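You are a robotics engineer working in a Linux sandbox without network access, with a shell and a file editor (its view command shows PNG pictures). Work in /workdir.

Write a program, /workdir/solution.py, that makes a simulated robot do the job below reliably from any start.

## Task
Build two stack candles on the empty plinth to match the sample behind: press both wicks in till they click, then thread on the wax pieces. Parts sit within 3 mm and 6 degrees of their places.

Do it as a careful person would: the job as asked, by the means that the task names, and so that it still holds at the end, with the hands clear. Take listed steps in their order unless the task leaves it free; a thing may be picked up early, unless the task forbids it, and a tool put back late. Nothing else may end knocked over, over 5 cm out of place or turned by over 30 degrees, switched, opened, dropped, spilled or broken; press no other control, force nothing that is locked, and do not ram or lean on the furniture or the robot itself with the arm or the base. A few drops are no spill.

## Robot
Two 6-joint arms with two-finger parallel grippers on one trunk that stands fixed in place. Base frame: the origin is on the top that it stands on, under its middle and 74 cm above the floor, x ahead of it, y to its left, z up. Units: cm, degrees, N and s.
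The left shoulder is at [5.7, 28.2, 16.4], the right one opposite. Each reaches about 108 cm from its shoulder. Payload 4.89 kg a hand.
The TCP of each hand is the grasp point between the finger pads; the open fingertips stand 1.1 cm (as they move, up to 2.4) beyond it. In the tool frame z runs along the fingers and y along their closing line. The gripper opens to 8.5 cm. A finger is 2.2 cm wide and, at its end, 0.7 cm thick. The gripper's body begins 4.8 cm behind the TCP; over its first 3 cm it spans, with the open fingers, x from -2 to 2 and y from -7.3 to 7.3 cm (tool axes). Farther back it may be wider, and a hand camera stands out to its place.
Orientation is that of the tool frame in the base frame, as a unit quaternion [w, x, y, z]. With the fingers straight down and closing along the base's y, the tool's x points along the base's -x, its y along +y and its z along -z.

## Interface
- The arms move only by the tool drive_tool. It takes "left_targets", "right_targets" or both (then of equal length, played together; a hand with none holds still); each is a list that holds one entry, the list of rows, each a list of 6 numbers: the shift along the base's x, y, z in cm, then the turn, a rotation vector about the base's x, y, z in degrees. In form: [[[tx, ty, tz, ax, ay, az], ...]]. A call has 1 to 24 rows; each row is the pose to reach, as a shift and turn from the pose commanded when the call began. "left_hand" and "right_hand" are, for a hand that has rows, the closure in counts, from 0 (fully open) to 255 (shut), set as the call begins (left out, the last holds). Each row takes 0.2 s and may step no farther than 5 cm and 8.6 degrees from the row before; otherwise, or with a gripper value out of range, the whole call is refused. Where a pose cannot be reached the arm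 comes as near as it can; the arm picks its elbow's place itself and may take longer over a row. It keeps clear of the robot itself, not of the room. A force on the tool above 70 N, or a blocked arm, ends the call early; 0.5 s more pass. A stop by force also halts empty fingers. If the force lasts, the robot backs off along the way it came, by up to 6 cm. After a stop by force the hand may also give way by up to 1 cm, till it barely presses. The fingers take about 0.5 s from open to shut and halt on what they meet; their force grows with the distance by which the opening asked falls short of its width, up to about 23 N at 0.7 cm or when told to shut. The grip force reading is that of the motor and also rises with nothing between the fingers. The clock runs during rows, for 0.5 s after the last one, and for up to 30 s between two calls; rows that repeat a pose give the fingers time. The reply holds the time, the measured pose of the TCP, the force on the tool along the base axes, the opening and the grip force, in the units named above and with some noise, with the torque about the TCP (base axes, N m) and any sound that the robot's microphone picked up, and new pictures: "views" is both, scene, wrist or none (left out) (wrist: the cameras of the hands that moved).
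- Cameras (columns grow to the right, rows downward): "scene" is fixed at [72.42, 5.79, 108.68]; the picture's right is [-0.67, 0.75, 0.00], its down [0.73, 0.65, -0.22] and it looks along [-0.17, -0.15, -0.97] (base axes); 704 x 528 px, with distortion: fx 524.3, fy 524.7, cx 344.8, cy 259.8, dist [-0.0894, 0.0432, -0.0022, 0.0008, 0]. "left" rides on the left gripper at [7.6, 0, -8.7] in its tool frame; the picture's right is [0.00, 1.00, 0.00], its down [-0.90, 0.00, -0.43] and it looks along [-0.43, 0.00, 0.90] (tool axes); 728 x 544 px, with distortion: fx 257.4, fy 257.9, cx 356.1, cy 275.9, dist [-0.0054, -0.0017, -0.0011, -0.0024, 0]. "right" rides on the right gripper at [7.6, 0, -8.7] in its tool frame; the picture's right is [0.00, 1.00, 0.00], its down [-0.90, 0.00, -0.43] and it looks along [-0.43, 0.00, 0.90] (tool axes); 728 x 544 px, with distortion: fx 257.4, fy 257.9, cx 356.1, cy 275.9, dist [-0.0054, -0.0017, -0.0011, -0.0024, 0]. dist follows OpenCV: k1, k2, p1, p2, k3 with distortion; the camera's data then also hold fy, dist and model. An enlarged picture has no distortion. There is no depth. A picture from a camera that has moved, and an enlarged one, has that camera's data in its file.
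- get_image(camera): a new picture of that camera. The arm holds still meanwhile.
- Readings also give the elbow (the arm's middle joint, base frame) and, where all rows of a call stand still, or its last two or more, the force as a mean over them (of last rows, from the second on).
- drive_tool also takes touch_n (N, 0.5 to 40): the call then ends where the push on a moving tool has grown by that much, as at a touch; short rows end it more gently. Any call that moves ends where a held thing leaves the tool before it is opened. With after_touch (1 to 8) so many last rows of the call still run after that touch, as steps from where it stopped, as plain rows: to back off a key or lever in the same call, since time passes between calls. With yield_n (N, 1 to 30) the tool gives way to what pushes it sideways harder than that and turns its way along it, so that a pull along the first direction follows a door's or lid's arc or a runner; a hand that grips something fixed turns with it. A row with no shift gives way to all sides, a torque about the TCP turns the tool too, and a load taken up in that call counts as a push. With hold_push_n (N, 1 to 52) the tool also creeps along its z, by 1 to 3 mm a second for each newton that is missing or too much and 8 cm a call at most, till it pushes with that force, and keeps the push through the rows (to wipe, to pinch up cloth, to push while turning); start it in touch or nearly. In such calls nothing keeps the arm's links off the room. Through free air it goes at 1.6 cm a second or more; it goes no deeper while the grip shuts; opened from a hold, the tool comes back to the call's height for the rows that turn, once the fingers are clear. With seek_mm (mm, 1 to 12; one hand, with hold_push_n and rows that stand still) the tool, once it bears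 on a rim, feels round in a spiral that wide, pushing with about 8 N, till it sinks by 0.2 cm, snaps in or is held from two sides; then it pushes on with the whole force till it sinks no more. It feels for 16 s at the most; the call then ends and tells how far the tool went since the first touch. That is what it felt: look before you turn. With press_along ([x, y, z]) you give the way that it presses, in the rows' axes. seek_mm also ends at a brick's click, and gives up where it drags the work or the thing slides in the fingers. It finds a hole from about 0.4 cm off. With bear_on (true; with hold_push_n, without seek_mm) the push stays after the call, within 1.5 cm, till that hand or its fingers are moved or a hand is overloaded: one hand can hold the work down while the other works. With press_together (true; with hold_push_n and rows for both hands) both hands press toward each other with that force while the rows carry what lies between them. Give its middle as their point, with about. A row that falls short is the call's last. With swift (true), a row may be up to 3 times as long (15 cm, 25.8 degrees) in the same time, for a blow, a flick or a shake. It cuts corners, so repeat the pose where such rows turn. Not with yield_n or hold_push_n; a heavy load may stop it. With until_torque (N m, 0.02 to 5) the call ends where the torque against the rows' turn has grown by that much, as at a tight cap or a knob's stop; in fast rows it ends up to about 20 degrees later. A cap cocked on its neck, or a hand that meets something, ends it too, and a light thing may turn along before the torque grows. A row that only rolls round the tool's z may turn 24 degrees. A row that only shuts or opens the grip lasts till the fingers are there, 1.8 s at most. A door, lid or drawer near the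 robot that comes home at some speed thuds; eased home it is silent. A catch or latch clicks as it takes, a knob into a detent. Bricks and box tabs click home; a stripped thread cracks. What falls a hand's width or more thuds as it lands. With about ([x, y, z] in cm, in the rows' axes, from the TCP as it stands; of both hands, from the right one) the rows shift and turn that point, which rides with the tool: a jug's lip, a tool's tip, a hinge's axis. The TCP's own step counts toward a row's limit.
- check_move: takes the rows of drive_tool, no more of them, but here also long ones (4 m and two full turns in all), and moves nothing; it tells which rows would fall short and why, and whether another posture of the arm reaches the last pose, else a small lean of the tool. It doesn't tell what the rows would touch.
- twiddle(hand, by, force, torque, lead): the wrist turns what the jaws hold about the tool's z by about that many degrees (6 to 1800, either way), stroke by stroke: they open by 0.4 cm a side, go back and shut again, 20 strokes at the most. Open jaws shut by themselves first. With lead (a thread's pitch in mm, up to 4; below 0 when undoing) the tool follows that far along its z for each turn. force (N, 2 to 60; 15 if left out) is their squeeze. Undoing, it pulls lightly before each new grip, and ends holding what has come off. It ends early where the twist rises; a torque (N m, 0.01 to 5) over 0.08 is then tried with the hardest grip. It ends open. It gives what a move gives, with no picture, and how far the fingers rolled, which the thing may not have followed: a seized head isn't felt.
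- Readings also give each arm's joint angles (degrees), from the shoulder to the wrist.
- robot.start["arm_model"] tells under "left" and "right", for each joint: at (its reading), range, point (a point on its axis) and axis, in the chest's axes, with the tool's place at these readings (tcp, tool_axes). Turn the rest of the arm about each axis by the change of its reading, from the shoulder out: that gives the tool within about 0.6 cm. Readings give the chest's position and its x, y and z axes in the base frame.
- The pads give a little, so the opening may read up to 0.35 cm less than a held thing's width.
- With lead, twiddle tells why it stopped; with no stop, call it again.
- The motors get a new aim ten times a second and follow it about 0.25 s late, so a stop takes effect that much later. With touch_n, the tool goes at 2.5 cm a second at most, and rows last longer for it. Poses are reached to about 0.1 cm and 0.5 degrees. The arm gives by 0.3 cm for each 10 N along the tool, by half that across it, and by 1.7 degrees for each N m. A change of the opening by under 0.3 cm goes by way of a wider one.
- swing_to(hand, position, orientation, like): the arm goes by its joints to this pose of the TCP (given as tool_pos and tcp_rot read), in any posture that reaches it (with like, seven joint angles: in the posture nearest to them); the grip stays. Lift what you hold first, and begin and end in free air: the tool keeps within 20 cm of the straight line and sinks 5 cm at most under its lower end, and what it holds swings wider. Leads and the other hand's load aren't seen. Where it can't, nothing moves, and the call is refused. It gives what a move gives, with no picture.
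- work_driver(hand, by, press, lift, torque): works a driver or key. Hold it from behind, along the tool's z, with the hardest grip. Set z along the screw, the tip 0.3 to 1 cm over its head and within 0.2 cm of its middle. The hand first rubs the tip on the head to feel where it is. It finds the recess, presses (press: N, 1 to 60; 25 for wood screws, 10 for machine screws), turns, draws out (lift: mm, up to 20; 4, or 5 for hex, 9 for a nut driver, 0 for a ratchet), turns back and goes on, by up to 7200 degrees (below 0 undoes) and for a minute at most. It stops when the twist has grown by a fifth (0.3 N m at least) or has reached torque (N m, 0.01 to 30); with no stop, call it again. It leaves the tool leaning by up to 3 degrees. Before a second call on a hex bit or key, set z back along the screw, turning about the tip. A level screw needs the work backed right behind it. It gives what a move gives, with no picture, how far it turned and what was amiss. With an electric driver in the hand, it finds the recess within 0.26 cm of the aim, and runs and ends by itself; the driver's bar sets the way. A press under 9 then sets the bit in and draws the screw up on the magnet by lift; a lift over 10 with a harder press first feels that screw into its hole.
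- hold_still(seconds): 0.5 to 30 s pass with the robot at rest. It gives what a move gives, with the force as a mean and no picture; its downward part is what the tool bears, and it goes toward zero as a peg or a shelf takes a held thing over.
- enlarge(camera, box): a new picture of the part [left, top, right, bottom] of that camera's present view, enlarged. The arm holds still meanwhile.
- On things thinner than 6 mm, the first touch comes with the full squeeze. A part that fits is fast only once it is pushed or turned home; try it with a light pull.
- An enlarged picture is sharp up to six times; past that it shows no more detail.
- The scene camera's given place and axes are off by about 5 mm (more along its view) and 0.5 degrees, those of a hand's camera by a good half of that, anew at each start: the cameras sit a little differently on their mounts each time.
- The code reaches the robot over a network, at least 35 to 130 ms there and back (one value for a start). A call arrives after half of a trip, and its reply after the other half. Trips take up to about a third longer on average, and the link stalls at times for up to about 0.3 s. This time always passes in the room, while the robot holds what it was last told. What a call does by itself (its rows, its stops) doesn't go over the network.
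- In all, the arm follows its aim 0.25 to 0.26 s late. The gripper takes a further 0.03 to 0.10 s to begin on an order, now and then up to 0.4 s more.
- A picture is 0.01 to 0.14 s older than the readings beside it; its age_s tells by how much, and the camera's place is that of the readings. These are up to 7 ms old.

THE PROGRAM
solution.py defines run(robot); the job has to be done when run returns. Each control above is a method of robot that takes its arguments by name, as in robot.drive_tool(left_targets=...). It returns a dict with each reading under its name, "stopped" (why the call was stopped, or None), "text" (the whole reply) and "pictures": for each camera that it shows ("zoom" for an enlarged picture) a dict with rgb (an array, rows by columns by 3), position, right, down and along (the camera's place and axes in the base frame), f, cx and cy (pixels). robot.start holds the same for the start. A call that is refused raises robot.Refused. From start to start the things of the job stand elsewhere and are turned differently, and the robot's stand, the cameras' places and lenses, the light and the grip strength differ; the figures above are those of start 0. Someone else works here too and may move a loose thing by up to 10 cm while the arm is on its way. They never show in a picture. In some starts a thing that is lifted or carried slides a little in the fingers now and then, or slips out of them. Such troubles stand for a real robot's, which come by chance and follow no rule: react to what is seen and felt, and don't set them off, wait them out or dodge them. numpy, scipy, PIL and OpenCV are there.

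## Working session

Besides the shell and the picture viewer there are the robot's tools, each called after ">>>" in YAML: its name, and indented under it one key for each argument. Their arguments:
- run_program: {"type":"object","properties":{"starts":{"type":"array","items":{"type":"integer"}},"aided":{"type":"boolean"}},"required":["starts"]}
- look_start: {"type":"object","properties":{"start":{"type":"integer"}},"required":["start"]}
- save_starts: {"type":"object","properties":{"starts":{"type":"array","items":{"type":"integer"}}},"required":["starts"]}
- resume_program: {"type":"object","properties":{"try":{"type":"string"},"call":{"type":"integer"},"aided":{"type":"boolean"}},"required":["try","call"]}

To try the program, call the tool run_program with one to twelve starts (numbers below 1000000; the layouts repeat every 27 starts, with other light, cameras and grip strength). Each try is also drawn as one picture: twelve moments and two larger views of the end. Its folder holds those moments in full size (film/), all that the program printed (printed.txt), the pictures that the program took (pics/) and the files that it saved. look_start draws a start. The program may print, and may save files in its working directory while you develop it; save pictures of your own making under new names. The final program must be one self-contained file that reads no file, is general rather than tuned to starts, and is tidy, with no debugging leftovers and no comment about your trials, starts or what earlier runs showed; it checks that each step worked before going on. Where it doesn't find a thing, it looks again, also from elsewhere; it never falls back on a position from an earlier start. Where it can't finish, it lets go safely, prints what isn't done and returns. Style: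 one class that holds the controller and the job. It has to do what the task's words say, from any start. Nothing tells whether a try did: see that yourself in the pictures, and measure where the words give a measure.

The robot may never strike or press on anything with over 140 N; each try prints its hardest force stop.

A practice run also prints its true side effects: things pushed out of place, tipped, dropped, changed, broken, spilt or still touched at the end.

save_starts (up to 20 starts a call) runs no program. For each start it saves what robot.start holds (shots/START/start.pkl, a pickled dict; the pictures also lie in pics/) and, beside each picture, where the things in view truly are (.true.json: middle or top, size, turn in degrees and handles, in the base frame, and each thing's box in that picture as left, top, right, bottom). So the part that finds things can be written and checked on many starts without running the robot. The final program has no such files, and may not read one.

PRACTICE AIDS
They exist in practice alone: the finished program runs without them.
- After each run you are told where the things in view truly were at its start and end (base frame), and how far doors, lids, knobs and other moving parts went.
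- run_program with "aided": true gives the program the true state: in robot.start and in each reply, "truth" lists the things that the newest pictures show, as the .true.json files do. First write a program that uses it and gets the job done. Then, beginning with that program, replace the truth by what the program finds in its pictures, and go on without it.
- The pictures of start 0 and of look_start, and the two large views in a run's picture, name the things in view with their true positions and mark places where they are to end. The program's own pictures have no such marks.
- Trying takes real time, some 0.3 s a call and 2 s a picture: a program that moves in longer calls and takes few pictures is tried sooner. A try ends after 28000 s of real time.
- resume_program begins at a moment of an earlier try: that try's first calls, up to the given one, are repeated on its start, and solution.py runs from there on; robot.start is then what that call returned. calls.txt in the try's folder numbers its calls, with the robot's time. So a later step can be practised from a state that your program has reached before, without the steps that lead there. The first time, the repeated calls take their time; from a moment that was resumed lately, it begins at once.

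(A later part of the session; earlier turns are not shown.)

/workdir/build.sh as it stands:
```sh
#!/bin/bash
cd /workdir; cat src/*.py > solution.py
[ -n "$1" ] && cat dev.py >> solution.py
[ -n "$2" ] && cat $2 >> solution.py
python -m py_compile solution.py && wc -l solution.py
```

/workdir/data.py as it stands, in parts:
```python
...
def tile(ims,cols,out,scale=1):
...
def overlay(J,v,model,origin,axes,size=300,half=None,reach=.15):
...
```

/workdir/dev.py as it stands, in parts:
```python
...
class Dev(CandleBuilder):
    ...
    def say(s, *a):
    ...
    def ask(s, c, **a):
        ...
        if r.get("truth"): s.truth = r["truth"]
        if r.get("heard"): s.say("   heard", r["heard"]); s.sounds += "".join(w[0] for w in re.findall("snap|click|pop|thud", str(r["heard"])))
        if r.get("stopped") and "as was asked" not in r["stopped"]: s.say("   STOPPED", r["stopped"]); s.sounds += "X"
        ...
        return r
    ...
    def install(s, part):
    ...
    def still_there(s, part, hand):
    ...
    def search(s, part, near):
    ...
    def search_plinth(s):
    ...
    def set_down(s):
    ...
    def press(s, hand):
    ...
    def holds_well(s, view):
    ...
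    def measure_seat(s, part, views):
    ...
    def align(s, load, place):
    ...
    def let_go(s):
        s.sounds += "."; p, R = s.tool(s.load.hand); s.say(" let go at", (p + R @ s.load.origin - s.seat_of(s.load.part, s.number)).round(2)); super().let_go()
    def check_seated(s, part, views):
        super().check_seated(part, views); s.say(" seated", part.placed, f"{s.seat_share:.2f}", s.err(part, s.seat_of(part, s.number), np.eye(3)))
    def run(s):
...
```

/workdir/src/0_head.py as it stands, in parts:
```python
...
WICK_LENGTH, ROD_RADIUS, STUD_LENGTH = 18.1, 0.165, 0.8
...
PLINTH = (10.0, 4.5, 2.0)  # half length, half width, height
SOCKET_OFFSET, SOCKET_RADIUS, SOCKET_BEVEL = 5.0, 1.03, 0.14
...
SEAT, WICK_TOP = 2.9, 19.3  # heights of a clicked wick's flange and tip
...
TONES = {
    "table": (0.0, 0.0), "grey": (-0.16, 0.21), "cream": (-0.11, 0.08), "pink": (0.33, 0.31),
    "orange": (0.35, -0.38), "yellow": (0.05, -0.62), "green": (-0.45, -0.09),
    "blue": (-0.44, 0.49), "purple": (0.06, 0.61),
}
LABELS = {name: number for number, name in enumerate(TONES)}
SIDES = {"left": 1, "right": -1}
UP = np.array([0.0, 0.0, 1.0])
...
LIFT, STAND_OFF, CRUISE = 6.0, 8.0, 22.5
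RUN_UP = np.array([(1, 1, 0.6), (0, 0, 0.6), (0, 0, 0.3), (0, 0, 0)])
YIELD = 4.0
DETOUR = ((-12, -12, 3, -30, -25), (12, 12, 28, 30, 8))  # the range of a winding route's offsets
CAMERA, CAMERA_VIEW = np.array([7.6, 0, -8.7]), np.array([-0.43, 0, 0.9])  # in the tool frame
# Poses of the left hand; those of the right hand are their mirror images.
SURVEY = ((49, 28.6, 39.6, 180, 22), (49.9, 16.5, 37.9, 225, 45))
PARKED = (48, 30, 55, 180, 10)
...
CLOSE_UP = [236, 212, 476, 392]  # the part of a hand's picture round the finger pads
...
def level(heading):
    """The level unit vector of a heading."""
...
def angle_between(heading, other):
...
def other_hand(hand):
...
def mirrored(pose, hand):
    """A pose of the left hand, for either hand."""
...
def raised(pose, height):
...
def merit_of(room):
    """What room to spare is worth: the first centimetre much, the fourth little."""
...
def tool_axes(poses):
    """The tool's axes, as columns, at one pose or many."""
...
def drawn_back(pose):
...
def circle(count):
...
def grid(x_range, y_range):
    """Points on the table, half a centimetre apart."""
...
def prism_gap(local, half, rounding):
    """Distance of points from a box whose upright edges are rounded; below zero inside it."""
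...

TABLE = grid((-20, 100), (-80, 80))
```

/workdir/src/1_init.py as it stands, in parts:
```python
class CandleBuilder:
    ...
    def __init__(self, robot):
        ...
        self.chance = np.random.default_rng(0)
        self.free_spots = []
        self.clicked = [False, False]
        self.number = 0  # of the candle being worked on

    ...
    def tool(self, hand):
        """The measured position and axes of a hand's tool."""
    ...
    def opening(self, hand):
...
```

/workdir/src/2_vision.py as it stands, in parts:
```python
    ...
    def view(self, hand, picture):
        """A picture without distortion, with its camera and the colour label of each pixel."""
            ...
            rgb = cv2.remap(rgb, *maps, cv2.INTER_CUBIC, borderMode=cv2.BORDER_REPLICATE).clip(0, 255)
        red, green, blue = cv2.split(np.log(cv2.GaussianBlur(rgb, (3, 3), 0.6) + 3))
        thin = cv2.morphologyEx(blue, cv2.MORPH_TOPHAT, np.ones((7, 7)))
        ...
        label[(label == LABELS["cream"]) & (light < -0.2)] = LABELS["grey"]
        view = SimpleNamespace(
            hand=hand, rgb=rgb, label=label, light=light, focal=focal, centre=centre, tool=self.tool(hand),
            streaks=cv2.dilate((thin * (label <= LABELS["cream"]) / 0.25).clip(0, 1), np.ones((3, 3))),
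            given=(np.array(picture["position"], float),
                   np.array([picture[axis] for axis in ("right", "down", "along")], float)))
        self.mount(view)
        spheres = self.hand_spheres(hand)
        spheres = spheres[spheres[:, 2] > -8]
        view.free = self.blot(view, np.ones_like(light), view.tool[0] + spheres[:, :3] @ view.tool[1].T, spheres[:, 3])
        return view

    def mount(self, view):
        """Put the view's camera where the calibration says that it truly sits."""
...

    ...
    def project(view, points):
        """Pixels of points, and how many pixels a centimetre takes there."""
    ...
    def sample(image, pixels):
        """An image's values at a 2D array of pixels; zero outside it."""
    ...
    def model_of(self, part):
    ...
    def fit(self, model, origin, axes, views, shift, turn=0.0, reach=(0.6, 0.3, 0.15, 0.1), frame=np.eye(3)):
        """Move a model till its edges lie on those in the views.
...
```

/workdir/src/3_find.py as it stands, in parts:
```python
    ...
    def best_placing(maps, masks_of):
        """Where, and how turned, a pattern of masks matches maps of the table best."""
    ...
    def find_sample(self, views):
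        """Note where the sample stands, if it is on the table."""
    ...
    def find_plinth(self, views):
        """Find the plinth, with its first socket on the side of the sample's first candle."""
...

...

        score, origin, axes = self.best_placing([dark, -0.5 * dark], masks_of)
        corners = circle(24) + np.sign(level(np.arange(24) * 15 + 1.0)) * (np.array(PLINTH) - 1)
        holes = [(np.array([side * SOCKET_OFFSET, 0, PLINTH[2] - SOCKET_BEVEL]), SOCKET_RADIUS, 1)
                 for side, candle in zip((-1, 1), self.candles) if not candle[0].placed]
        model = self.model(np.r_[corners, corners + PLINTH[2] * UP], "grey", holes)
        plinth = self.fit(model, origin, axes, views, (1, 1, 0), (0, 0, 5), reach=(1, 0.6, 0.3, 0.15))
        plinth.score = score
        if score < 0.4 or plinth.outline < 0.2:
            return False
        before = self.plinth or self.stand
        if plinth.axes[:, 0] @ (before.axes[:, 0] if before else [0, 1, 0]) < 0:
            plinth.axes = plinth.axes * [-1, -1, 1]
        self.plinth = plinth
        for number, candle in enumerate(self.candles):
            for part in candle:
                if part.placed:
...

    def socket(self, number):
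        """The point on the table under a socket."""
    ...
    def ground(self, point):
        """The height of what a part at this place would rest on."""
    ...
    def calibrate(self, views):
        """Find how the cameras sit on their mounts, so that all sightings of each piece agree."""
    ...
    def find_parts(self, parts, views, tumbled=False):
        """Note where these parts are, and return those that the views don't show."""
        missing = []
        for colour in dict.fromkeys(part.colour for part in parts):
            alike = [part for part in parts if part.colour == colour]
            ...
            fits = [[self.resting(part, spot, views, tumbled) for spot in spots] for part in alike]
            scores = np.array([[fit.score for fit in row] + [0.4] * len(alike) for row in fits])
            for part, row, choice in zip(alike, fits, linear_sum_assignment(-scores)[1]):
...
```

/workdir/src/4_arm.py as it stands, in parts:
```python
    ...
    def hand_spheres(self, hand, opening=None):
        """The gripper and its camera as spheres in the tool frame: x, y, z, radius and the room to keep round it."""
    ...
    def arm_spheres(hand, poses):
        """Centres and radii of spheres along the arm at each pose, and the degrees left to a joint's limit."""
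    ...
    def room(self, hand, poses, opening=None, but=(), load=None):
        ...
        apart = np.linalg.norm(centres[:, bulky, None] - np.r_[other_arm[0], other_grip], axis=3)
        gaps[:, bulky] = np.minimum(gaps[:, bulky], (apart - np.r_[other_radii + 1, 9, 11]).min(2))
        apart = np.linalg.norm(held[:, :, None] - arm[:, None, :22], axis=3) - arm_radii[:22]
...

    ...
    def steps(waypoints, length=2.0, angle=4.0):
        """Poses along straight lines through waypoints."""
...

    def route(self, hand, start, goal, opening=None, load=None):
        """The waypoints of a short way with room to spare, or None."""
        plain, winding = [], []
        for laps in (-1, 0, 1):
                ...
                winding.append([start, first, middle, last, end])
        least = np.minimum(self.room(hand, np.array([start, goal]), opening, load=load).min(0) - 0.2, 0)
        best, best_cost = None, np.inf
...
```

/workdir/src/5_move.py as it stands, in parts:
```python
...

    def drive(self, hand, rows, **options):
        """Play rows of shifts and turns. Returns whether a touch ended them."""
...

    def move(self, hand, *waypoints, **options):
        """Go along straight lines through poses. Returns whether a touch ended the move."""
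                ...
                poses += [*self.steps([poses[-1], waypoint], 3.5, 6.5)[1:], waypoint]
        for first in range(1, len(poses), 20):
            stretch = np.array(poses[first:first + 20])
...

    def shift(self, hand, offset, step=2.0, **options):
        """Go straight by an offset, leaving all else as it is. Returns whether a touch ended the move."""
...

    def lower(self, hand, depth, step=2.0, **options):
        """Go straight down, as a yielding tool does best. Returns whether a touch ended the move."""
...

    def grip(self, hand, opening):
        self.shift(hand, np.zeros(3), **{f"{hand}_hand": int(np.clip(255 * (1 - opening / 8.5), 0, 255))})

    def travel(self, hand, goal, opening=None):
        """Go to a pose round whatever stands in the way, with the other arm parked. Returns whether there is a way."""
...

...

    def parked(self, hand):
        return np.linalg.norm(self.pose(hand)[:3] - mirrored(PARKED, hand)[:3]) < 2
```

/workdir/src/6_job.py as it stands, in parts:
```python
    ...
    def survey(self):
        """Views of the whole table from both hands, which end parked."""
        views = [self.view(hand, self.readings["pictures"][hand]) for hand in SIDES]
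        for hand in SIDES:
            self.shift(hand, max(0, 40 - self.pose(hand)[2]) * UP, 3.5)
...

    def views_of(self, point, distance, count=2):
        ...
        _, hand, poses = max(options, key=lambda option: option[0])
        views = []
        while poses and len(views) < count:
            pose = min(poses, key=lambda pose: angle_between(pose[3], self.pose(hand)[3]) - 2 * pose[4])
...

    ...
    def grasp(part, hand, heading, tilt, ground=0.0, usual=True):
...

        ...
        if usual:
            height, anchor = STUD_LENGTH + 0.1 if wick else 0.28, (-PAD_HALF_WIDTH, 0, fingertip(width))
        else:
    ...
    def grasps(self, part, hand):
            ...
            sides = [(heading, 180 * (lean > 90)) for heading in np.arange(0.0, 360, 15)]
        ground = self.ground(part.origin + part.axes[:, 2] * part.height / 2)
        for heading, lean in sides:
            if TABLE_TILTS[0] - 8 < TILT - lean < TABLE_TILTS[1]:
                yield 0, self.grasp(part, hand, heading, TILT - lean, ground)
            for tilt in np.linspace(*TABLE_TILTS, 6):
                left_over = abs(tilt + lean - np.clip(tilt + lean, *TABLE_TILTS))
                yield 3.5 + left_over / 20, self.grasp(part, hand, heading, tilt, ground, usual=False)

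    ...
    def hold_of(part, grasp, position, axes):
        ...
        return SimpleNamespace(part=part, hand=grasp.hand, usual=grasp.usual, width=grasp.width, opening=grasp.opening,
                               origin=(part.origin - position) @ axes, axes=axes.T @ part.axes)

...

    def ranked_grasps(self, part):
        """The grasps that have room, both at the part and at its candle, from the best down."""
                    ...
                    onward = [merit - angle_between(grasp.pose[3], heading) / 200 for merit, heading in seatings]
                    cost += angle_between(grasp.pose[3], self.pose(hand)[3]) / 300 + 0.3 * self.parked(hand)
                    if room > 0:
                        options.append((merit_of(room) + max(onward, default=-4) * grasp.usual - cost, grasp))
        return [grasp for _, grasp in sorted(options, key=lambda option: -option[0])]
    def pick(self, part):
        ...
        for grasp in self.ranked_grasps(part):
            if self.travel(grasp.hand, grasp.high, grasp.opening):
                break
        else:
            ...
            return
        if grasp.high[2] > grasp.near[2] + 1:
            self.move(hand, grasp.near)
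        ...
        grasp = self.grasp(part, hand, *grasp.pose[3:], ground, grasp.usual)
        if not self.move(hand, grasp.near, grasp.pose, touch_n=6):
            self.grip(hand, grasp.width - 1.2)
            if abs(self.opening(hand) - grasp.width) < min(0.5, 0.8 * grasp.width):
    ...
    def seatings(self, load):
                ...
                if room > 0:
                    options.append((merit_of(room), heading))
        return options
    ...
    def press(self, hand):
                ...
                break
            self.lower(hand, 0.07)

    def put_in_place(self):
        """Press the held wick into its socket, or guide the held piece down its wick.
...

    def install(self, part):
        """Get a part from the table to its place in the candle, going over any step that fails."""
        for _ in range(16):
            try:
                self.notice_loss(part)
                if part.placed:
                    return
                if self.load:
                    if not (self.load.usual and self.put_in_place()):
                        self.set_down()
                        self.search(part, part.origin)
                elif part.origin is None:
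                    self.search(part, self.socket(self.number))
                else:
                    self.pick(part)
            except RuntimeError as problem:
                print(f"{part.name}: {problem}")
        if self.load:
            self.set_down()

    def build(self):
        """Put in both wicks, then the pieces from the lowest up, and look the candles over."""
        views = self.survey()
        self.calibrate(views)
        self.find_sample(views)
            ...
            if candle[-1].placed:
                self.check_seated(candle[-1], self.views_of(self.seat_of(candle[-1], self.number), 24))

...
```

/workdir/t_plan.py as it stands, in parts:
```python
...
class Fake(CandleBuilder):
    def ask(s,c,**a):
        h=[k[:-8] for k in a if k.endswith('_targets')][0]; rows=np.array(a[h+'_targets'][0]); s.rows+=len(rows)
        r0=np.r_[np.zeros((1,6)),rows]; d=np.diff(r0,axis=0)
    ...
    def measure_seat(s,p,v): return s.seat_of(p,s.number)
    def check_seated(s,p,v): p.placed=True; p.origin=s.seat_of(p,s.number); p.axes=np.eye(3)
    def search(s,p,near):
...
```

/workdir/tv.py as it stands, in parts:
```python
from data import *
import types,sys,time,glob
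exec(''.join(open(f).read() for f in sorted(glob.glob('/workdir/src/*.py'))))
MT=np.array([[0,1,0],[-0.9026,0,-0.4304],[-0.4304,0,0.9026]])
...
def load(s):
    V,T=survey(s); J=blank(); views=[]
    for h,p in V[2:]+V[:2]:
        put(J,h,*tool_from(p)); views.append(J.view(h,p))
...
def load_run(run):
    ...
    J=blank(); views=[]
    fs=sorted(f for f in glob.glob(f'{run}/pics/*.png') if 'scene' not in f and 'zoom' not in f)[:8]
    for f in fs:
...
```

```bash
cd /workdir
cp -r src /tmp/src_ctx5
python - <<'E'
import re
def sub(f,a,b):
    s=open(f).read(); assert s.count(a)==1,(f,a,s.count(a)); open(f,'w').write(s.replace(a,b))
f='src/2_vision.py'
s=open(f).read()
a=s.index('        red, green, blue = cv2.split'); b=s.index('        spheres = self.hand_spheres(hand)\n')
s=s[:a]+'''        view = SimpleNamespace(
            hand=hand, rgb=rgb, focal=focal, centre=centre, tool=self.tool(hand),
            given=(np.array(picture["position"], float),
                   np.array([picture[axis] for axis in ("right", "down", "along")], float)))
        self.mount(view)
        self.label_colours(view)
'''+s[b:]
s=s.replace('''    def mount(self, view):''','''    def label_colours(self, view):
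        """Give a view its colour labels, its brightness relative to the table and its thin pale streaks."""
        red, green, blue = cv2.split(np.log(cv2.GaussianBlur(view.rgb, (3, 3), 0.6) + 3))
        thin = cv2.morphologyEx(blue, cv2.MORPH_TOPHAT, np.ones((7, 7)))
        red, blue, light = red - green, blue - green, (red + green + blue) / 3
        if view.hand not in self.table_tone:
            pixels = self.project(view, BARE_TABLE * [1, SIDES[view.hand], 1])[0]
            self.table_tone[view.hand] = [np.median(self.sample(image, pixels)) for image in (red, blue, light)]
        table_red, table_blue, table_light = self.table_tone[view.hand]
        distances = [(red - table_red - r) ** 2 + (blue - table_blue - b) ** 2 for r, b in TONES.values()]
        view.label = np.argmin(distances, 0).astype(np.uint8)
        table = light[view.label == LABELS["table"]]
        view.light = light - (np.median(table) if table.size > 5000 else table_light)
        view.label[(view.label == LABELS["cream"]) & (view.light < -0.2)] = LABELS["grey"]
        view.streaks = cv2.dilate((thin * (view.label <= LABELS["cream"]) / 0.25).clip(0, 1), np.ones((3, 3)))

    def mount(self, view):''')
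open(f,'w').write(s)
sub('src/0_head.py','TABLE = grid((-20, 100), (-80, 80))\n','TABLE = grid((-20, 100), (-80, 80))\nBARE_TABLE = grid((12, 52), (-25, 48))  # mostly bare, and all in the left hand\'s first view\n')
sub('src/5_move.py','''        views = [self.view(hand, self.readings["pictures"][hand]) for hand in SIDES]
''','''        views = []
''')
f='src/3_find.py'
s=open(f).read()
a=s.index('        score, origin, axes = self.best_placing([dark'); b=s.index('        before = self.plinth or self.stand')
s=s[:a]+'''        corners = circle(24) + np.sign(level(np.arange(24) * 15 + 1.0)) * (np.array(PLINTH) - 1)
        holes = [(np.array([side * SOCKET_OFFSET, 0, PLINTH[2] - SOCKET_BEVEL]), SOCKET_RADIUS, 1)
                 for side, candle in zip((-1, 1), self.candles) if not candle[0].placed]
        model = self.model(np.r_[corners, corners + PLINTH[2] * UP], "grey", holes)
        for _ in range(4):
            score, origin, axes = self.best_placing([dark, -0.5 * dark], masks_of)
            plinth = self.fit(model, origin, axes, views, (1, 1, 0), (0, 0, 5), reach=(1, 0.6, 0.3, 0.15))
            plinth.score = score
            if score > 0.4 and plinth.outline > 0.2 and (plinth.hole > 0.2 or not holes):
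                break
            dark[prism_gap((TABLE - origin) @ axes, PLINTH, 0) <= 0] = -0.5
        else:
            return False
'''+s[b:]
open(f,'w').write(s)
sub('tv.py','for h,p in V[2:]+V[:2]:','for h,p in V[2:]+V[:int(os.environ.get("START",0))]:')
sub('tv.py','import types,','import os,types,')
sub('tv.py',"and 'zoom' not in f)[:8]","and 'zoom' not in f)[2:8]")
E
(START=2 python t_find.py "range(27,54)" > /tmp/f2.txt &  python t_find.py "range(27,54)" > /tmp/f0.txt; wait); paste <(sed 's/.*\] \(\[[0-9. ]*\]\) \[.*/\1/' /tmp/f2.txt | head -27) <(cut -c1-130 /tmp/f0.txt | head -27); tail -1 /tmp/f0.txt
```

```text
Traceback (most recent call last):
  File "<stdin>", line 33, in <module>
  File "<stdin>", line 3, in sub
AssertionError: ('src/5_move.py', '        views = [self.view(hand, self.readings["pictures"][hand]) for hand in SIDES]\n', 0)
Traceback (most recent call last):
  File "/workdir/t_find.py", line 4, in <module>
    J,views,T=load(s); t0=time.time()
              ~~~~^^^
  File "/workdir/tv.py", line 17, in load
    put(J,h,*tool_from(p)); views.append(J.view(h,p))
                                         ~~~~~~^^^^^
  File "<string>", line 233, in view
NameError: name 'light' is not defined. Did you mean: 'list'?
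Traceback (most recent call last):
  File "/workdir/t_find.py", line 4, in <module>
    J,views,T=load(s); t0=time.time()
              ~~~~^^^
  File "/workdir/tv.py", line 17, in load
    put(J,h,*tool_from(p)); views.append(J.view(h,p))
                                         ~~~~~~^^^^^
  File "<string>", line 233, in view
NameError: name 'light' is not defined. Did you mean: 'list'?
```

```bash
cd /workdir; grep -n "# ----" src/*; cat > ed.py <<'E'
import glob
def sub(a,b):
    fs=[f for f in glob.glob('/workdir/src/*.py') if a in open(f).read()]
    assert len(fs)==1,(a,fs); s=open(fs[0]).read(); assert s.count(a)==1,(a,s.count(a)); open(fs[0],'w').write(s.replace(a,b))
def between(a,z,b):
    """replace from a up to (not including) z"""
    fs=[f for f in glob.glob('/workdir/src/*.py') if a in open(f).read()]
    assert len(fs)==1,(a,fs); s=open(fs[0]).read(); assert s.count(a)==1,(a,s.count(a)); i=s.index(a); j=s.index(z,i+1); open(fs[0],'w').write(s[:i]+b+s[j:])
def fsub(f,a,b):
    s=open(f).read(); assert s.count(a)==1,(f,a,s.count(a)); open(f,'w').write(s.replace(a,b))
E
python - <<'E'
from ed import *
sub('''        views = [self.view(hand, self.readings["pictures"][hand]) for hand in SIDES]
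''','''        views = []
''')
sub('np.ones_like(light)','np.ones_like(view.light)')
between('        score, origin, axes = self.best_placing([dark','        before = self.plinth or self.stand','''        corners = circle(24) + np.sign(level(np.arange(24) * 15 + 1.0)) * (np.array(PLINTH) - 1)
        holes = [(np.array([side * SOCKET_OFFSET, 0, PLINTH[2] - SOCKET_BEVEL]), SOCKET_RADIUS, 1)
                 for side, candle in zip((-1, 1), self.candles) if not candle[0].placed]
        model = self.model(np.r_[corners, corners + PLINTH[2] * UP], "grey", holes)
        for _ in range(4):
            score, origin, axes = self.best_placing([dark, -0.5 * dark], masks_of)
            plinth = self.fit(model, origin, axes, views, (1, 1, 0), (0, 0, 5), reach=(1, 0.6, 0.3, 0.15))
            plinth.score = score
            if score > 0.4 and plinth.outline > 0.2 and (plinth.hole > 0.2 or not holes):
                break
            dark[prism_gap((TABLE - origin) @ axes, PLINTH, 0) <= 0] = -0.5
        else:
            return False
''')
fsub('tv.py','for h,p in V[2:]+V[:2]:','for h,p in V[2:]+V[:int(os.environ.get("START",0))]:')
fsub('tv.py','import types,','import os,types,')
fsub('tv.py',"and 'zoom' not in f)[:8]","and 'zoom' not in f)[2:8]")
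E
(START=2 python t_find.py "range(27,54)" > /tmp/f2.txt &  python t_find.py "range(27,54)" > /tmp/f0.txt; wait); paste <(sed 's/.*\] \(\[[0-9. ]*\]\) \[.*/\1/' /tmp/f2.txt | head -27) <(cut -c1-130 /tmp/f0.txt | head -27); tail -1 /tmp/f0.txt
```

```text
src/2_vision.py:1:    # ---- Pictures ----
src/2_vision.py:72:    # ---- Fitting models to pictures ----
src/3_find.py:1:    # ---- Finding things ----
src/4_arm.py:1:    # ---- The arms among the things ----
src/5_move.py:1:    # ---- Moving ----
src/6_job.py:1:    # ---- Looking about ----
src/6_job.py:63:    # ---- Gripping ----
src/6_job.py:209:    # ---- Building ----
[0.14 0.32 0.05]	27 sample 0.65 plinth 1.32 0.28 0.83 [-0.26  0.07] 0 !purple drum [-0.4 -0.5 -0. ] 0.64 [] [] [0.38 0.5  0.05] [0.7 0.6 0.6 0.8]
[0.09 0.15 0.05]	28 sample 0.63 plinth 1.32 0.33 0.87 [0.03 0.  ] -0 [] [] [0.13 0.12 0.05] [0.7 0.6 0.6 0.9]
[0.14 0.25 0.05]	29 sample 0.65 plinth 1.33 0.39 0.87 [-0.01 -0.06] 0 [] [] [0.15 0.19 0.05] [0.7 0.6 0.6 0.9]
[0.32 0.33 0.05]	30 sample 0.65 [ 0.7 -0.5] 0 plinth 1.23 0.39 0.83 [0.4  0.08] -1 [] [] [0.43 0.3  0.05] [0.7 0.6 0.6 1. ]
[0.25 0.23 0.05]	31 sample 0.67 plinth 1.33 0.33 0.88 [ 0.02 -0.28] 1 [] [] [0.17 0.43 0.05] [0.7 0.6 0.6 0.8]
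[0.18 0.12 0.05]	32 sample 0.08 plinth 1.32 0.65 0.82 [0.32 0.25] 180 [] [] [0.36 0.22 0.05] [0.7 0.6 0.6 0.9]
[0.12 0.31 0.05]	33 sample 0.66 plinth 1.31 0.49 0.89 [0.01 0.05] -0 [] [] [0.28 0.22 0.05] [0.7 0.6 0.6 1. ]
[0.2  0.2  0.05]	34 sample 0.59 [ 0.1 -0.6] -1 plinth 1.28 0.39 0.89 [ 0.05 -0.09] -180 ['wick'] [] [0.16 0.3  0.1 ] [0.7 0.7 0.6 1. ]
[0.2  0.19 0.05]	35 sample 0.67 plinth 1.32 0.43 0.91 [0.13 0.02] -0 [] [] [0.17 0.07 0.05] [0.7 0.7 0.6 0.9]
[0.2  0.13 0.05]	36 sample 0.66 plinth 1.31 0.33 0.88 [0.21 0.17] -0 [] [] [0.24 0.22 0.05] [0.7 0.6 0.5 0.8]
[0.28 0.25 0.05]	37 sample 0.62 plinth 1.28 0.44 0.87 [ 0.12 -0.13] -0 [] [] [0.27 0.4  0.05] [0.7 0.7 0.6 1. ]
[0.16 0.16 0.05]	38 sample 0.46 [0.3 0. ] 1 plinth 1.22 0.30 0.90 [-0.05  0.12] 1 [] [] [0.17 0.09 0.05] [0.7 0.6 0.6 0.9]
[0.19 0.16 0.05]	39 sample 0.64 plinth 1.33 0.31 0.86 [-0.01  0.04] 0 [] [] [0.18 0.23 0.05] [0.7 0.6 0.6 0.9]
[0.49 0.23 0.05]	40 sample 0.63 plinth 1.33 0.32 0.86 [-0.24 -0.05] 0 [] [] [0.41 0.2  0.05] [0.7 0.6 0.6 1. ]
[0.24 0.16 0.05]	41 sample 0.50 [0.3 0.6] 0 plinth 1.23 0.44 0.86 [-0.03  0.13] 0 [] [] [0.16 0.26 0.05] [0.7 0.6 0.6 0.9]
[0.17 0.15 0.05]	42 sample 0.65 [-0.2  0.1] -1 plinth 1.30 0.31 0.89 [-0.04  0.04] 0 [] [] [0.12 0.12 0.05] [0.7 0.6 0.6 0.9]
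[0.27 0.2  0.05]	43 sample 0.50 plinth 1.25 0.68 0.83 [-0.23 -0.17] 1 [] [] [0.33 0.31 0.05] [0.7 0.6 0.6 0.8]
[0.2  0.2  0.05]	44 sample 0.64 plinth 1.31 0.50 0.83 [ 0.11 -0.03] -0 [] [] [0.11 0.13 0.05] [0.7 0.7 0.6 0.9]
[0.2  0.25 0.05]	45 sample 0.61 plinth 1.32 0.34 0.91 [ 0.08 -0.13] 1 [] [] [0.22 0.34 0.05] [0.7 0.7 0.6 1. ]
[0.1  0.35 0.05]	46 sample 0.57 [0.6 0.1] 2 plinth 1.20 0.24 0.84 [0.04 0.05] 0 [] [] [0.13 0.28 0.05] [0.7 0.7 0.6 0.9]
[0.21 0.3  0.05]	47 sample 0.66 [ 0.  -0.1] 1 plinth 1.33 0.25 0.89 [ 0.07 -0.02] 0 [] [] [0.17 0.32 0.05] [0.8 0.7 0.6 0.9]
[0.07 0.21 0.05]	48 sample 0.64 plinth 1.32 0.35 0.90 [0.15 0.19] 0 [] [] [0.22 0.33 0.05] [0.7 0.5 0.5 0.8]
[0.12 0.17 0.05]	49 sample 0.08 plinth 1.28 0.53 0.82 [ 0.32 -0.17] -0 [] [] [0.3  0.36 0.05] [0.6 0.6 0.5 0.9]
[0.18 0.21 0.05]	50 sample 0.44 plinth 1.29 0.57 0.85 [ 0.18 -0.06] -0 [] [] [0.25 0.13 0.05] [0.7 0.7 0.7 1. ]
[0.19 0.25 0.05]	51 sample 0.60 [0.4 0.3] -2 plinth 1.33 0.40 0.89 [ 0.09 -0.07] -0 [] [] [0.16 0.22 0.05] [0.7 0.7 0.7 1. ]
[0.11 0.13 0.05]	52 sample 0.67 [0.3 0. ] 0 plinth 1.32 0.42 0.86 [ 0.22 -0.08] 0 [] [] [0.24 0.3  0.05] [0.7 0.6 0.6 0.9]
[0.23 0.18 0.05]	53 sample 0.08 plinth 1.32 0.41 0.87 [0.08 0.12] 0 [] [] [0.11 0.14 0.05] [0.7 0.6 0.6 0.9]
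wick [0.56 0.68 0.77]; green disc [0.54 0.59 0.64]; pink ball [0.69 0.72 0.85]; yellow spindle [0.66 0.67 0.72]; purple drum [0.58 0.6  0.64]; orange cone [0.57 0.6  0.7 ]; cream dome [0.71 0.78 0.85]; orange drum [0.52 0.6  0.66]; pink spindle [0.65 0.68 0.75]; blue disc [0.46 0.53 0.64]; green cone [0.52 0.58 0.68]; yellow ball [0.82 0.83 0.92]; purple dome [0.61 0.64 0.73]; 
```

```bash
cd /workdir; python - <<'E'
from ed import *
sub('if score > 0.4 and plinth.outline > 0.2 and (plinth.hole > 0.2 or not holes):','if score > 0.4 and (plinth.hole > 0.4 if holes else plinth.outline > 0.2):')
E
cat > t_runs.py <<'E'
from tv import *
for run in sys.argv[1:]:
    J,views=load_run(run); J.calibrate(views); sc=J.find_sample(views); ok=J.find_plinth(views); m=J.find_parts(J.parts,views); m1=[p.name for p in m]; m=J.find_parts(m,views,True)
    print(run,f'{sc:.2f}',ok and (J.plinth.origin[:2].round(1),f'{J.plinth.score:.2f} {J.plinth.hole:.2f}'),m1,[p.name for p in m],f'{min(p.fit.score for p in J.parts if p.origin is not None):.2f}',np.round(list(J.table_tone.values()),2).tolist())
E
python t_runs.py runs/019_start* runs/025_start* runs/026_start*
```

```text
runs/019_start0 0.66 (array([32.5, -5.8]), '1.38 0.88') [] [] 0.64 [[0.12999999523162842, -0.18000000715255737, 4.349999904632568], [0.17000000178813934, -0.23000000417232513, 4.539999961853027]]
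runs/019_start1 0.64 (array([ 34.1, -12.8]), '1.38 0.86') [] [] 0.63 [[0.15000000596046448, -0.20999999344348907, 4.429999828338623], [0.1599999964237213, -0.2199999988079071, 4.570000171661377]]
runs/019_start2 0.66 (array([ 30.2, -13.1]), '1.38 0.87') [] [] 0.65 [[0.1599999964237213, -0.20000000298023224, 4.28000020980835], [0.1899999976158142, -0.25999999046325684, 4.400000095367432]]
runs/025_start1 0.65 (array([ 34. , -12.8]), '1.38 0.87') [] [] 0.61 [[0.15000000596046448, -0.20999999344348907, 4.429999828338623], [0.1599999964237213, -0.2199999988079071, 4.570000171661377]]
runs/025_start4 0.65 (array([30.9, -2. ]), '1.38 0.84') [] [] 0.57 [[0.18000000715255737, -0.23000000417232513, 4.380000114440918], [0.1599999964237213, -0.2199999988079071, 4.519999980926514]]
runs/025_start7 0.59 (array([38.6, 12.2]), '1.33 0.89') ['wick'] [] 0.55 [[0.1599999964237213, -0.20999999344348907, 4.349999904632568], [0.15000000596046448, -0.20999999344348907, 4.559999942779541]]
runs/026_start14 0.49 (array([43.3,  8.1]), '1.27 0.85') [] [] 0.44 [[0.15000000596046448, -0.20999999344348907, 4.420000076293945], [0.2800000011920929, -0.30000001192092896, 4.480000019073486]]
runs/026_start16 0.53 (array([11.6, -1.5]), '1.31 0.90') [] [] 0.59 [[0.17000000178813934, -0.20999999344348907, 4.440000057220459], [0.10999999940395355, -0.1899999976158142, 4.409999847412109]]
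runs/026_start3 0.64 (array([ 31.6, -14.2]), '1.29 0.89') [] [] 0.50 [[0.14000000059604645, -0.18000000715255737, 4.449999809265137], [0.1599999964237213, -0.2199999988079071, 4.559999942779541]]
runs/026_start8 0.66 (array([32.1,  0.9]), '1.37 0.90') [] [] 0.60 [[0.1599999964237213, -0.1899999976158142, 4.489999771118164], [0.17000000178813934, -0.25, 4.409999847412109]]
```

```bash
cd /workdir; cat > t14.py <<'E'
from tv import *
ims=[]
for run in ('runs/026_start14','runs/026_start3'):
    J,views=load_run(run); J.calibrate(views); sc=J.find_sample(views); ok=J.find_plinth(views); m=J.find_parts(J.parts,views)
    ps=sorted(J.parts,key=lambda p:p.fit.score); print([(p.name,round(p.fit.score,2)) for p in ps[:5]])
    p=ps[0]; ims+=[overlay(J,v,J.model_of(p),p.origin,p.axes,200,half=22) for v in views]
tile(ims,6,'pics/a.png')
E
python t14.py
```

```text
[('blue disc', np.float64(0.44)), ('green disc', np.float64(0.57)), ('orange drum', np.float64(0.59)), ('orange cone', np.float64(0.64)), ('purple drum', np.float64(0.68))]
[('green disc', np.float64(0.5)), ('green cone', np.float64(0.61)), ('blue disc', np.float64(0.65)), ('purple drum', np.float64(0.71)), ('orange drum', np.float64(0.71))]
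```

View /workdir/pics/a.png

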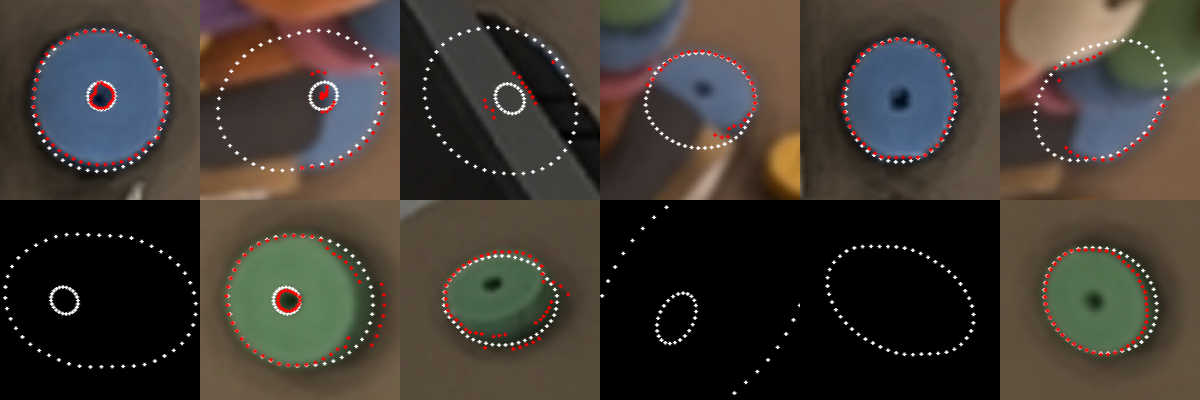

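```bash
cd /workdir; python - <<'E'
from ed import *
sub('''            scores = np.array([[fit.score for fit in row] + [0.4] * len(alike) for row in fits])''',
'''            scores = np.array([[fit.score for fit in row] + [least] * len(alike) for row in fits])''')
sub('''        missing = []
''','''        missing, least = [], 0.3 if len(views) > 3 else 0.4
''')
sub('import re\nfrom types','import heapq\nimport re\nfrom itertools import islice\nfrom types')
sub('np.r_[other_radii + 1, 9, 11]','np.r_[other_radii + 3, 10, 12]')
# routes, best first, with the robot's own check
between('    def route(self, hand, start','        plain, winding = [], []','''    def routes(self, hand, goal, opening):
        """The waypoints of ways to a pose, the short ones with room to spare first."""
        start = self.pose(hand)
''')
s=open('src/4_arm.py').read(); i=s.index('        least = np.minimum(self.room(hand, np.array([start, goal])')
s=s[:i]+'''        least = np.minimum(self.room(hand, np.array([start, goal]), opening, load=self.load).min(0) - 0.2, 0)

        def clear(routes):
            paths = [self.steps(waypoints) for waypoints in routes]
            queue = sorted((len(poses), number, False) for number, poses in enumerate(paths))
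            while queue:
                cost, number, rated = heapq.heappop(queue)
                if rated:
                    yield routes[number]
                elif self.arm_spheres(hand, paths[number])[2].min() > 5 * least[-1]:
                    room = self.room(hand, paths[number], opening, load=self.load)
                    cost += (np.maximum(3 - room.min(1), 0) ** 2).sum() + 3 * (paths[number][:, 2] < CRUISE).sum()
                    if (room > least).all():
                        heapq.heappush(queue, (cost, number, True))

        for routes in (plain, winding):
            yield from islice(clear(routes), 12)
'''
open('src/4_arm.py','w').write(s)
between('        for first in range(1, len(poses), 20):','    def shift(self','''        return any(self.drive(hand, self.rows(hand, np.array(poses[first:first + 20])), **options)
                   for first in range(1, len(poses), 20))

''')
sub('''    def drive(self, hand, rows''','''    def rows(self, hand, poses):
        """Poses as shifts and turns from the commanded pose."""
        position, axes = self.aims[hand]
        turns = Rotation.from_matrix(tool_axes(poses) @ axes.T).as_rotvec(degrees=True)
        return np.c_[poses[:, :3] - position, turns]

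    def drive(self, hand, rows''')
between('    def lower(self, hand','    def grip(self','''    def lower(self, hand, height, step, **options):
        """Go straight down to a height, as a yielding tool does best. Returns whether a touch ended the move."""
        return self.shift(hand, (height - self.aims[hand][0][2]) * UP, step, yield_n=YIELD, **options)

''')
between('    def travel(self','    def parked(self','''    def travel(self, hand, goal, opening=None, alone=False):
        """Go to a pose round whatever stands in the way, with the other arm parked. Returns whether there is a way."""
        for waypoints in self.routes(hand, goal, opening):
            if not alone:
                self.park(other_hand(hand))
            rows = self.rows(hand, self.steps(waypoints, 25, 40)[1:25])
            if "fall short" not in self.ask("check_move", **{f"{hand}_targets": [rows.tolist()]})["text"]:
                if opening and abs(self.opening(hand) - opening) > 0.2:
                    self.grip(hand, opening)
                self.move(hand, *waypoints[1:])
                return True
        return False

    def park(self, hand):
        if not self.parked(hand) and not self.travel(hand, mirrored(PARKED, hand), alone=True):
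            raise RuntimeError(f"the {hand} arm has no clear way out")

''')
# tries
sub('''        self.free_spots = []
''','''        self.free_spots = []
        self.tries = []  # hands and poses used so far for the present part
''')
sub('''    def ranked_grasps(self, part):''','''    def times_tried(self, hand, pose):
        """How often the like of a pose has been used for the present part. It counts against using it again."""
        return sum(used == hand and np.linalg.norm((pose - other)[:3]) < 2.5 and angle_between(pose[3], other[3]) < 25
                   for used, other in self.tries)

    def ranked_grasps(self, part):''')
sub('''+ 0.3 * self.parked(hand)
''','''+ 0.3 * self.parked(hand)
                    cost += self.times_tried(hand, grasp.pose)
''')
sub('''            if self.travel(grasp.hand, grasp.high, grasp.opening):
''','''            self.tries.append((grasp.hand, grasp.pose))
            if self.travel(grasp.hand, grasp.high, grasp.opening):
''')
between('        if grasp.high[2] > grasp.near[2] + 1:','        if not self.move(hand, grasp.near, grasp.pose, touch_n=6)','''        ground = self.ground(part.origin + part.axes[:, 2] * part.height / 2)
        grasp = self.grasp(part, hand, *grasp.pose[3:], ground, grasp.usual)
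        if grasp.high[2] > grasp.near[2] + 1:
            self.move(hand, grasp.near)
            if not self.still_there(part, hand):
                return
''')
sub('options.append((merit_of(room), heading))','options.append((merit_of(room) - self.times_tried(load.hand, path[3]), heading))')
sub('height, anchor = STUD_LENGTH + 0.1 if wick else 0.28','height, anchor = STUD_LENGTH + 0.2 if wick else 0.28')
sub('origin=(part.origin - position) @ axes, axes=axes.T @ part.axes)','origin=(part.origin - position) @ axes, axes=axes.T @ part.axes, tries=0)')
sub('            self.lower(hand, 0.07)','            self.lower(hand, self.aims[hand][0][2] - 0.07, 1)')
between('    def put_in_place(self):','    def install(self','''    def descend(self, load, seated):
        """Bring the aligned part down, on to its seat if the wick has to be clicked. Returns whether it got there."""
        hand, height = load.hand, seated[2]
        if self.clicked[self.number]:
            height += min(SLIDE, WICK_TOP - ENTRY - self.seat_of(load.part, self.number)[2])
            self.lower(hand, height, 0.8, touch_n=4)
        if not self.clicked[self.number]:
            height = seated[2]
            if not self.lower(hand, height + 1, 0.8, touch_n=4):
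                self.lower(hand, height - 0.6, 0.07, touch_n=2.5)
                self.press(hand)
        return self.pose(hand)[2] < height + 0.5

    def put_in_place(self):
        """Press the held wick into its socket, or thread the held piece on its wick.

        Returns False if the part has to be gripped anew.
        """
        load = self.load
        part, hand = load.part, load.hand
        load.tries += 1
        for first, second, _, seated in self.ranked_seatings(load):
            self.tries.append((hand, seated))
            if self.travel(hand, first):
                break
        else:
            return False
        views = [self.photo(hand, CLOSE_UP)]
        self.move(hand, second)
        views.append(self.photo(hand, CLOSE_UP))
        if not self.holds_well(views[1]):
            return False
        seat = self.measure_seat(part, views)
        if seat is None:
            self.search_plinth()
            return True
        above, seated = self.seating(load, first[3], seat)[2:]
        self.move(hand, above)
        self.align(load, seat)
        if not self.descend(load, seated):
            self.shift(hand, (above[2] - self.pose(hand)[2]) * UP)
            raise RuntimeError(f"the {part.name} met something above its seat")
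        self.let_go()
        self.check_seated(part, self.photo(hand))
        return True

    def check_seated(self, part, view=None):
        """Note whether a part is on its seat. If the view doesn't show it there, look from elsewhere."""
        part.origin, part.axes = self.seat_of(part, self.number), np.eye(3)
        face = part.origin + 0.7 * part.radius * circle(24) + (part.height + part.waist) / 2 * UP

        def shows(view):
            pixels = self.project(view, face[None])[0]
            return self.sample(np.float32(view.label == LABELS[part.colour]), pixels).mean() > 0.3

        part.placed = bool(view and shows(view)) or any(map(shows, self.views_of(part.origin, 24)))
        if not part.placed:
            part.origin = None

    def press_again(self, part):
        """Click a wick that is loose, by gripping and pressing the topmost part of its candle."""
        for hand in sorted(SIDES, key=self.parked):
            load = self.usual_hold(part, hand)
            for *_, seated in self.ranked_seatings(load):
                self.tries.append((hand, seated))
                pose = raised(seated, 0.3 * (part.shape == "wick"))
                if self.travel(hand, drawn_back(pose), load.opening):
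                    if not self.move(hand, pose, touch_n=6):
                        self.grip(hand, load.width - SQUEEZE)
                        self.press(hand)
                        self.grip(hand, load.opening)
                    self.move(hand, drawn_back(pose))
                    return

    def notice_loss(self, part):
        """If the part has left the fingers, find out where it went."""
        load = self.load
        if load and self.opening(load.hand) < max(load.width - SQUEEZE + 0.3, 0.2 * load.width):
            place, self.load = self.tool(load.hand)[0], None
            self.ask("drive_tool", **{f"{load.hand}_targets": [[[0] * 6]], f"{load.hand}_hand": 100})
            if np.linalg.norm((place - self.socket(self.number))[:2]) < 3:
                self.check_seated(part)
            if not part.placed:
                self.search(part, place)

''')
between('    def install(self','    def build(self','''    def install(self, part):
        """Get a part from the table to its place in the candle, going over any step that fails."""
        self.tries = []
        for _ in range(20):
            try:
                self.notice_loss(part)
                if part.placed:
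                    if self.clicked[self.number]:
                        return
                    self.press_again(part)
                elif self.load:
                    if not (self.load.usual and self.load.tries < 3 and self.put_in_place()):
                        self.set_down()
                        self.search(part, part.origin)
                elif part.origin is None:
                    self.search(part, self.socket(self.number))
                else:
                    self.pick(part)
            except RuntimeError as problem:
                print(f"{part.name}: {problem}")
        if self.load:
            self.set_down()

''')
sub('''            for _ in range(4):
                if part.placed and not self.clicked[self.number]:
                    self.press_again(part)
''','')
sub('self.check_seated(candle[-1], self.views_of(self.seat_of(candle[-1], self.number), 24))','self.check_seated(candle[-1])')
sub('self.grip(hand, grasp.width - 1.2)','self.grip(hand, grasp.width - SQUEEZE)')
sub('YIELD = 4.0\n','''YIELD = 4.0
SQUEEZE = 1.2  # by how much the opening asked falls short of a part's width
ENTRY, SLIDE = 1.2, 9.0  # a piece is let go with so much wick in it at least, and so far to slide at most
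''')
fsub('dev.py','''    def check_seated(s, part, views):
        super().check_seated(part, views); s.say(" seated", part.placed, f"{s.seat_share:.2f}", s.err''','''    def check_seated(s, part, view=None):
        n = s.n; super().check_seated(part, view); s.say(" seated", part.placed, s.n - n, s.err''')
fsub('dev.py','''        if r.get("heard")''','''        if c == "check_move" and "fall short" in r["text"]: s.say("   check", r["text"][:150]); s.sounds += "c"
        if r.get("heard")''')
fsub('t_plan.py','''        h=[k[:-8] for''','''        if c=='check_move': return {'text':'every row is in reach'}
        h=[k[:-8] for''')
fsub('t_plan.py','def check_seated(s,p,v):','def check_seated(s,p,v=None):')
s=open('t_plan.py').read(); i=s.index('    def route(s'); j=s.index('import os')
s=s[:i]+'''    def routes(s,h,b,opening):
        for w in super().routes(h,b,opening):
            s.worst=min(s.worst,s.room(h,s.steps(w),opening,load=s.load).min()); yield w
'''+s[j:]
open('t_plan.py','w').write(s)
E
./build.sh dev; rm /tmp/world*.pkl; (python t_plan.py "range(27,41)" > /tmp/p1.txt 2>&1 & python t_plan.py "range(41,54)" > /tmp/p2.txt 2>&1; wait); cat /tmp/p1.txt /tmp/p2.txt
```

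```text
1284 solution.py
Traceback (most recent call last):
  File "/workdir/t_plan.py", line 49, in <module>
    for part,J.number in sorted(steps,key=lambda st:J.seat_of(*st)[2]): J.install(part)
                                                                        ~~~~~~~~~^^^^^^
  File "<string>", line 1174, in install
  File "<string>", line 933, in pick
  File "<string>", line 772, in travel
TypeError: 'int' object is not callable
Traceback (most recent call last):
  File "/workdir/t_plan.py", line 49, in <module>
    for part,J.number in sorted(steps,key=lambda st:J.seat_of(*st)[2]): J.install(part)
                                                                        ~~~~~~~~~^^^^^^
  File "<string>", line 1174, in install
  File "<string>", line 933, in pick
  File "<string>", line 772, in travel
TypeError: 'int' object is not callable
```

```bash
cd /workdir; sed -i 's/s\.rows+=/s.nrows+=/; s/J\.rows/J.nrows/g' t_plan.py; python - <<'E'
from ed import *
between('        hand, height = load.hand, seated[2]','        return self.pose(hand)[2] < height','''        hand, height, blocked = load.hand, seated[2], False
        if load.part.shape == "wick":
            self.clicked[self.number] = False
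        if self.clicked[self.number]:
            height += min(SLIDE, WICK_TOP - ENTRY - self.seat_of(load.part, self.number)[2])
            blocked = self.lower(hand, height, 0.8, touch_n=4)
        if not blocked and not self.clicked[self.number]:
            height = seated[2]
            if not self.lower(hand, height + 1, 0.8, touch_n=4):
                self.lower(hand, height - 0.6, 0.07, touch_n=2.5)
                self.press(hand)
''')
E
./build.sh dev; (python t_plan.py "range(27,41)" > /tmp/p1.txt 2>&1 & python t_plan.py "range(41,54)" > /tmp/p2.txt 2>&1; wait); cat /tmp/p1.txt /tmp/p2.txt
```

```text
1286 solution.py
0 ok rrrrrrrlrrrrrr grasp [0.7 1.6 1.7] seat [3.4 4.1 4.2] route 0.0 1088 rows 11s
1 ok llrlrrrrrrrrrr grasp [0.8 1.8 2.7] seat [4.4 4.5 4.6] route 0.9 1132 rows 11s
2 ok lrrrrrrrrrrrll grasp [1.9 1.9 2. ] seat [2.7 3.9 4. ] route 2.5 1100 rows 11s
3 ok rrrrrrrllrrrrr grasp [0.2 0.4 1. ] seat [1.8 2.3 4. ] route -0.5 1030 rows 12s
4 ok llrrllllrrrrrr grasp [1.7 1.8 1.9] seat [3.3 3.7 3.9] route 0.9 1115 rows 11s
5 ok rrrrrrlrrrrrrr grasp [1.8 1.9 2.1] seat [2.7 2.7 3. ] route 0.7 1147 rows 10s
6 ok lllrrrrllrrrlr grasp [1.4 1.5 1.8] seat [3.6 4.  4. ] route 3.0 1130 rows 12s
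7 ok rllrllllllllll grasp [1.9 2.4 2.5] seat [0.5 0.5 0.9] route 1.5 1109 rows 12s
8 ok lrrrlllllllllr grasp [0.  1.9 2. ] seat [3.1 3.6 3.7] route 0.9 1098 rows 16s
9 ok llrllrrrrrrrrr grasp [0.6 1.3 2.4] seat [2.7 3.9 3.9] route 1.2 1095 rows 12s
10 ok rrlllrllllllll grasp [0.6 1.  1.2] seat [2.4 2.7 2.9] route 0.1 1116 rows 11s
11 ok rrrrrrrrrrrrrr grasp [0.4 1.  1.5] seat [2.2 2.2 2.7] route 1.1 1049 rows 12s
12 ok lllllllllrrrrr grasp [0.7 1.2 1.5] seat [3.4 3.4 4. ] route 2.3 1046 rows 10s
13 ok lllllrllllllrr grasp [1.5 1.6 1.9] seat [3.5 4.6 4.7] route 2.7 1097 rows 10s
14 ok llrllllLlllllll grasp [0.6 1.  1.2] seat [2.1 2.5 2.6] route 0.1 1151 rows 14s
15 ok rrrrrrrrrrrrrr grasp [0.6 1.8 1.9] seat [2.8 3.  3. ] route -0.6 994 rows 10s
16 ok lrrrrrrrrrrrrr grasp [1.3 1.3 1.5] seat [3.  3.2 3.6] route 0.1 1071 rows 13s
17 ok lrrrlllllrrrrr grasp [2.4 2.6 3.1] seat [3.2 3.4 3.9] route 2.3 1093 rows 11s
18 ok rrllllllllllll grasp [1.2 1.8 2.3] seat [3.3 3.3 3.4] route 0.6 1071 rows 11s
19 ok rrrrllllllllll grasp [0.6 1.2 1.5] seat [1.7 1.8 2.3] route 2.1 1028 rows 11s
20 ok rrrrrrrrrrrrrr grasp [0.9 1.1 2.4] seat [3.3 3.9 3.9] route 0.8 1043 rows 12s
21 ok lrlllllllrrrrr grasp [1.1 2.2 2.2] seat [2.7 3.1 3.2] route 1.4 1131 rows 14s
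22 ok llllllllllllll grasp [1.3 1.8 2.3] seat [2.2 2.5 2.6] route 0.6 994 rows 9s
23 ok rrlrrrrlllllll grasp [1.1 2.3 2.5] seat [2.4 3.2 3.5] route 2.3 1108 rows 11s
24 ok rrrllrrrrrrrrr grasp [0.9 1.8 2.3] seat [4.1 4.2 4.2] route 0.4 1081 rows 11s
25 ok rrrrrrrrrrrrrr grasp [1.3 2.6 2.8] seat [2.  2.1 3.1] route 0.0 1055 rows 10s
26 ok rrrrrrrrrrrrrr grasp [1.5 1.9 2.5] seat [4.7 4.9 4.9] route 0.8 1031 rows 9s
```

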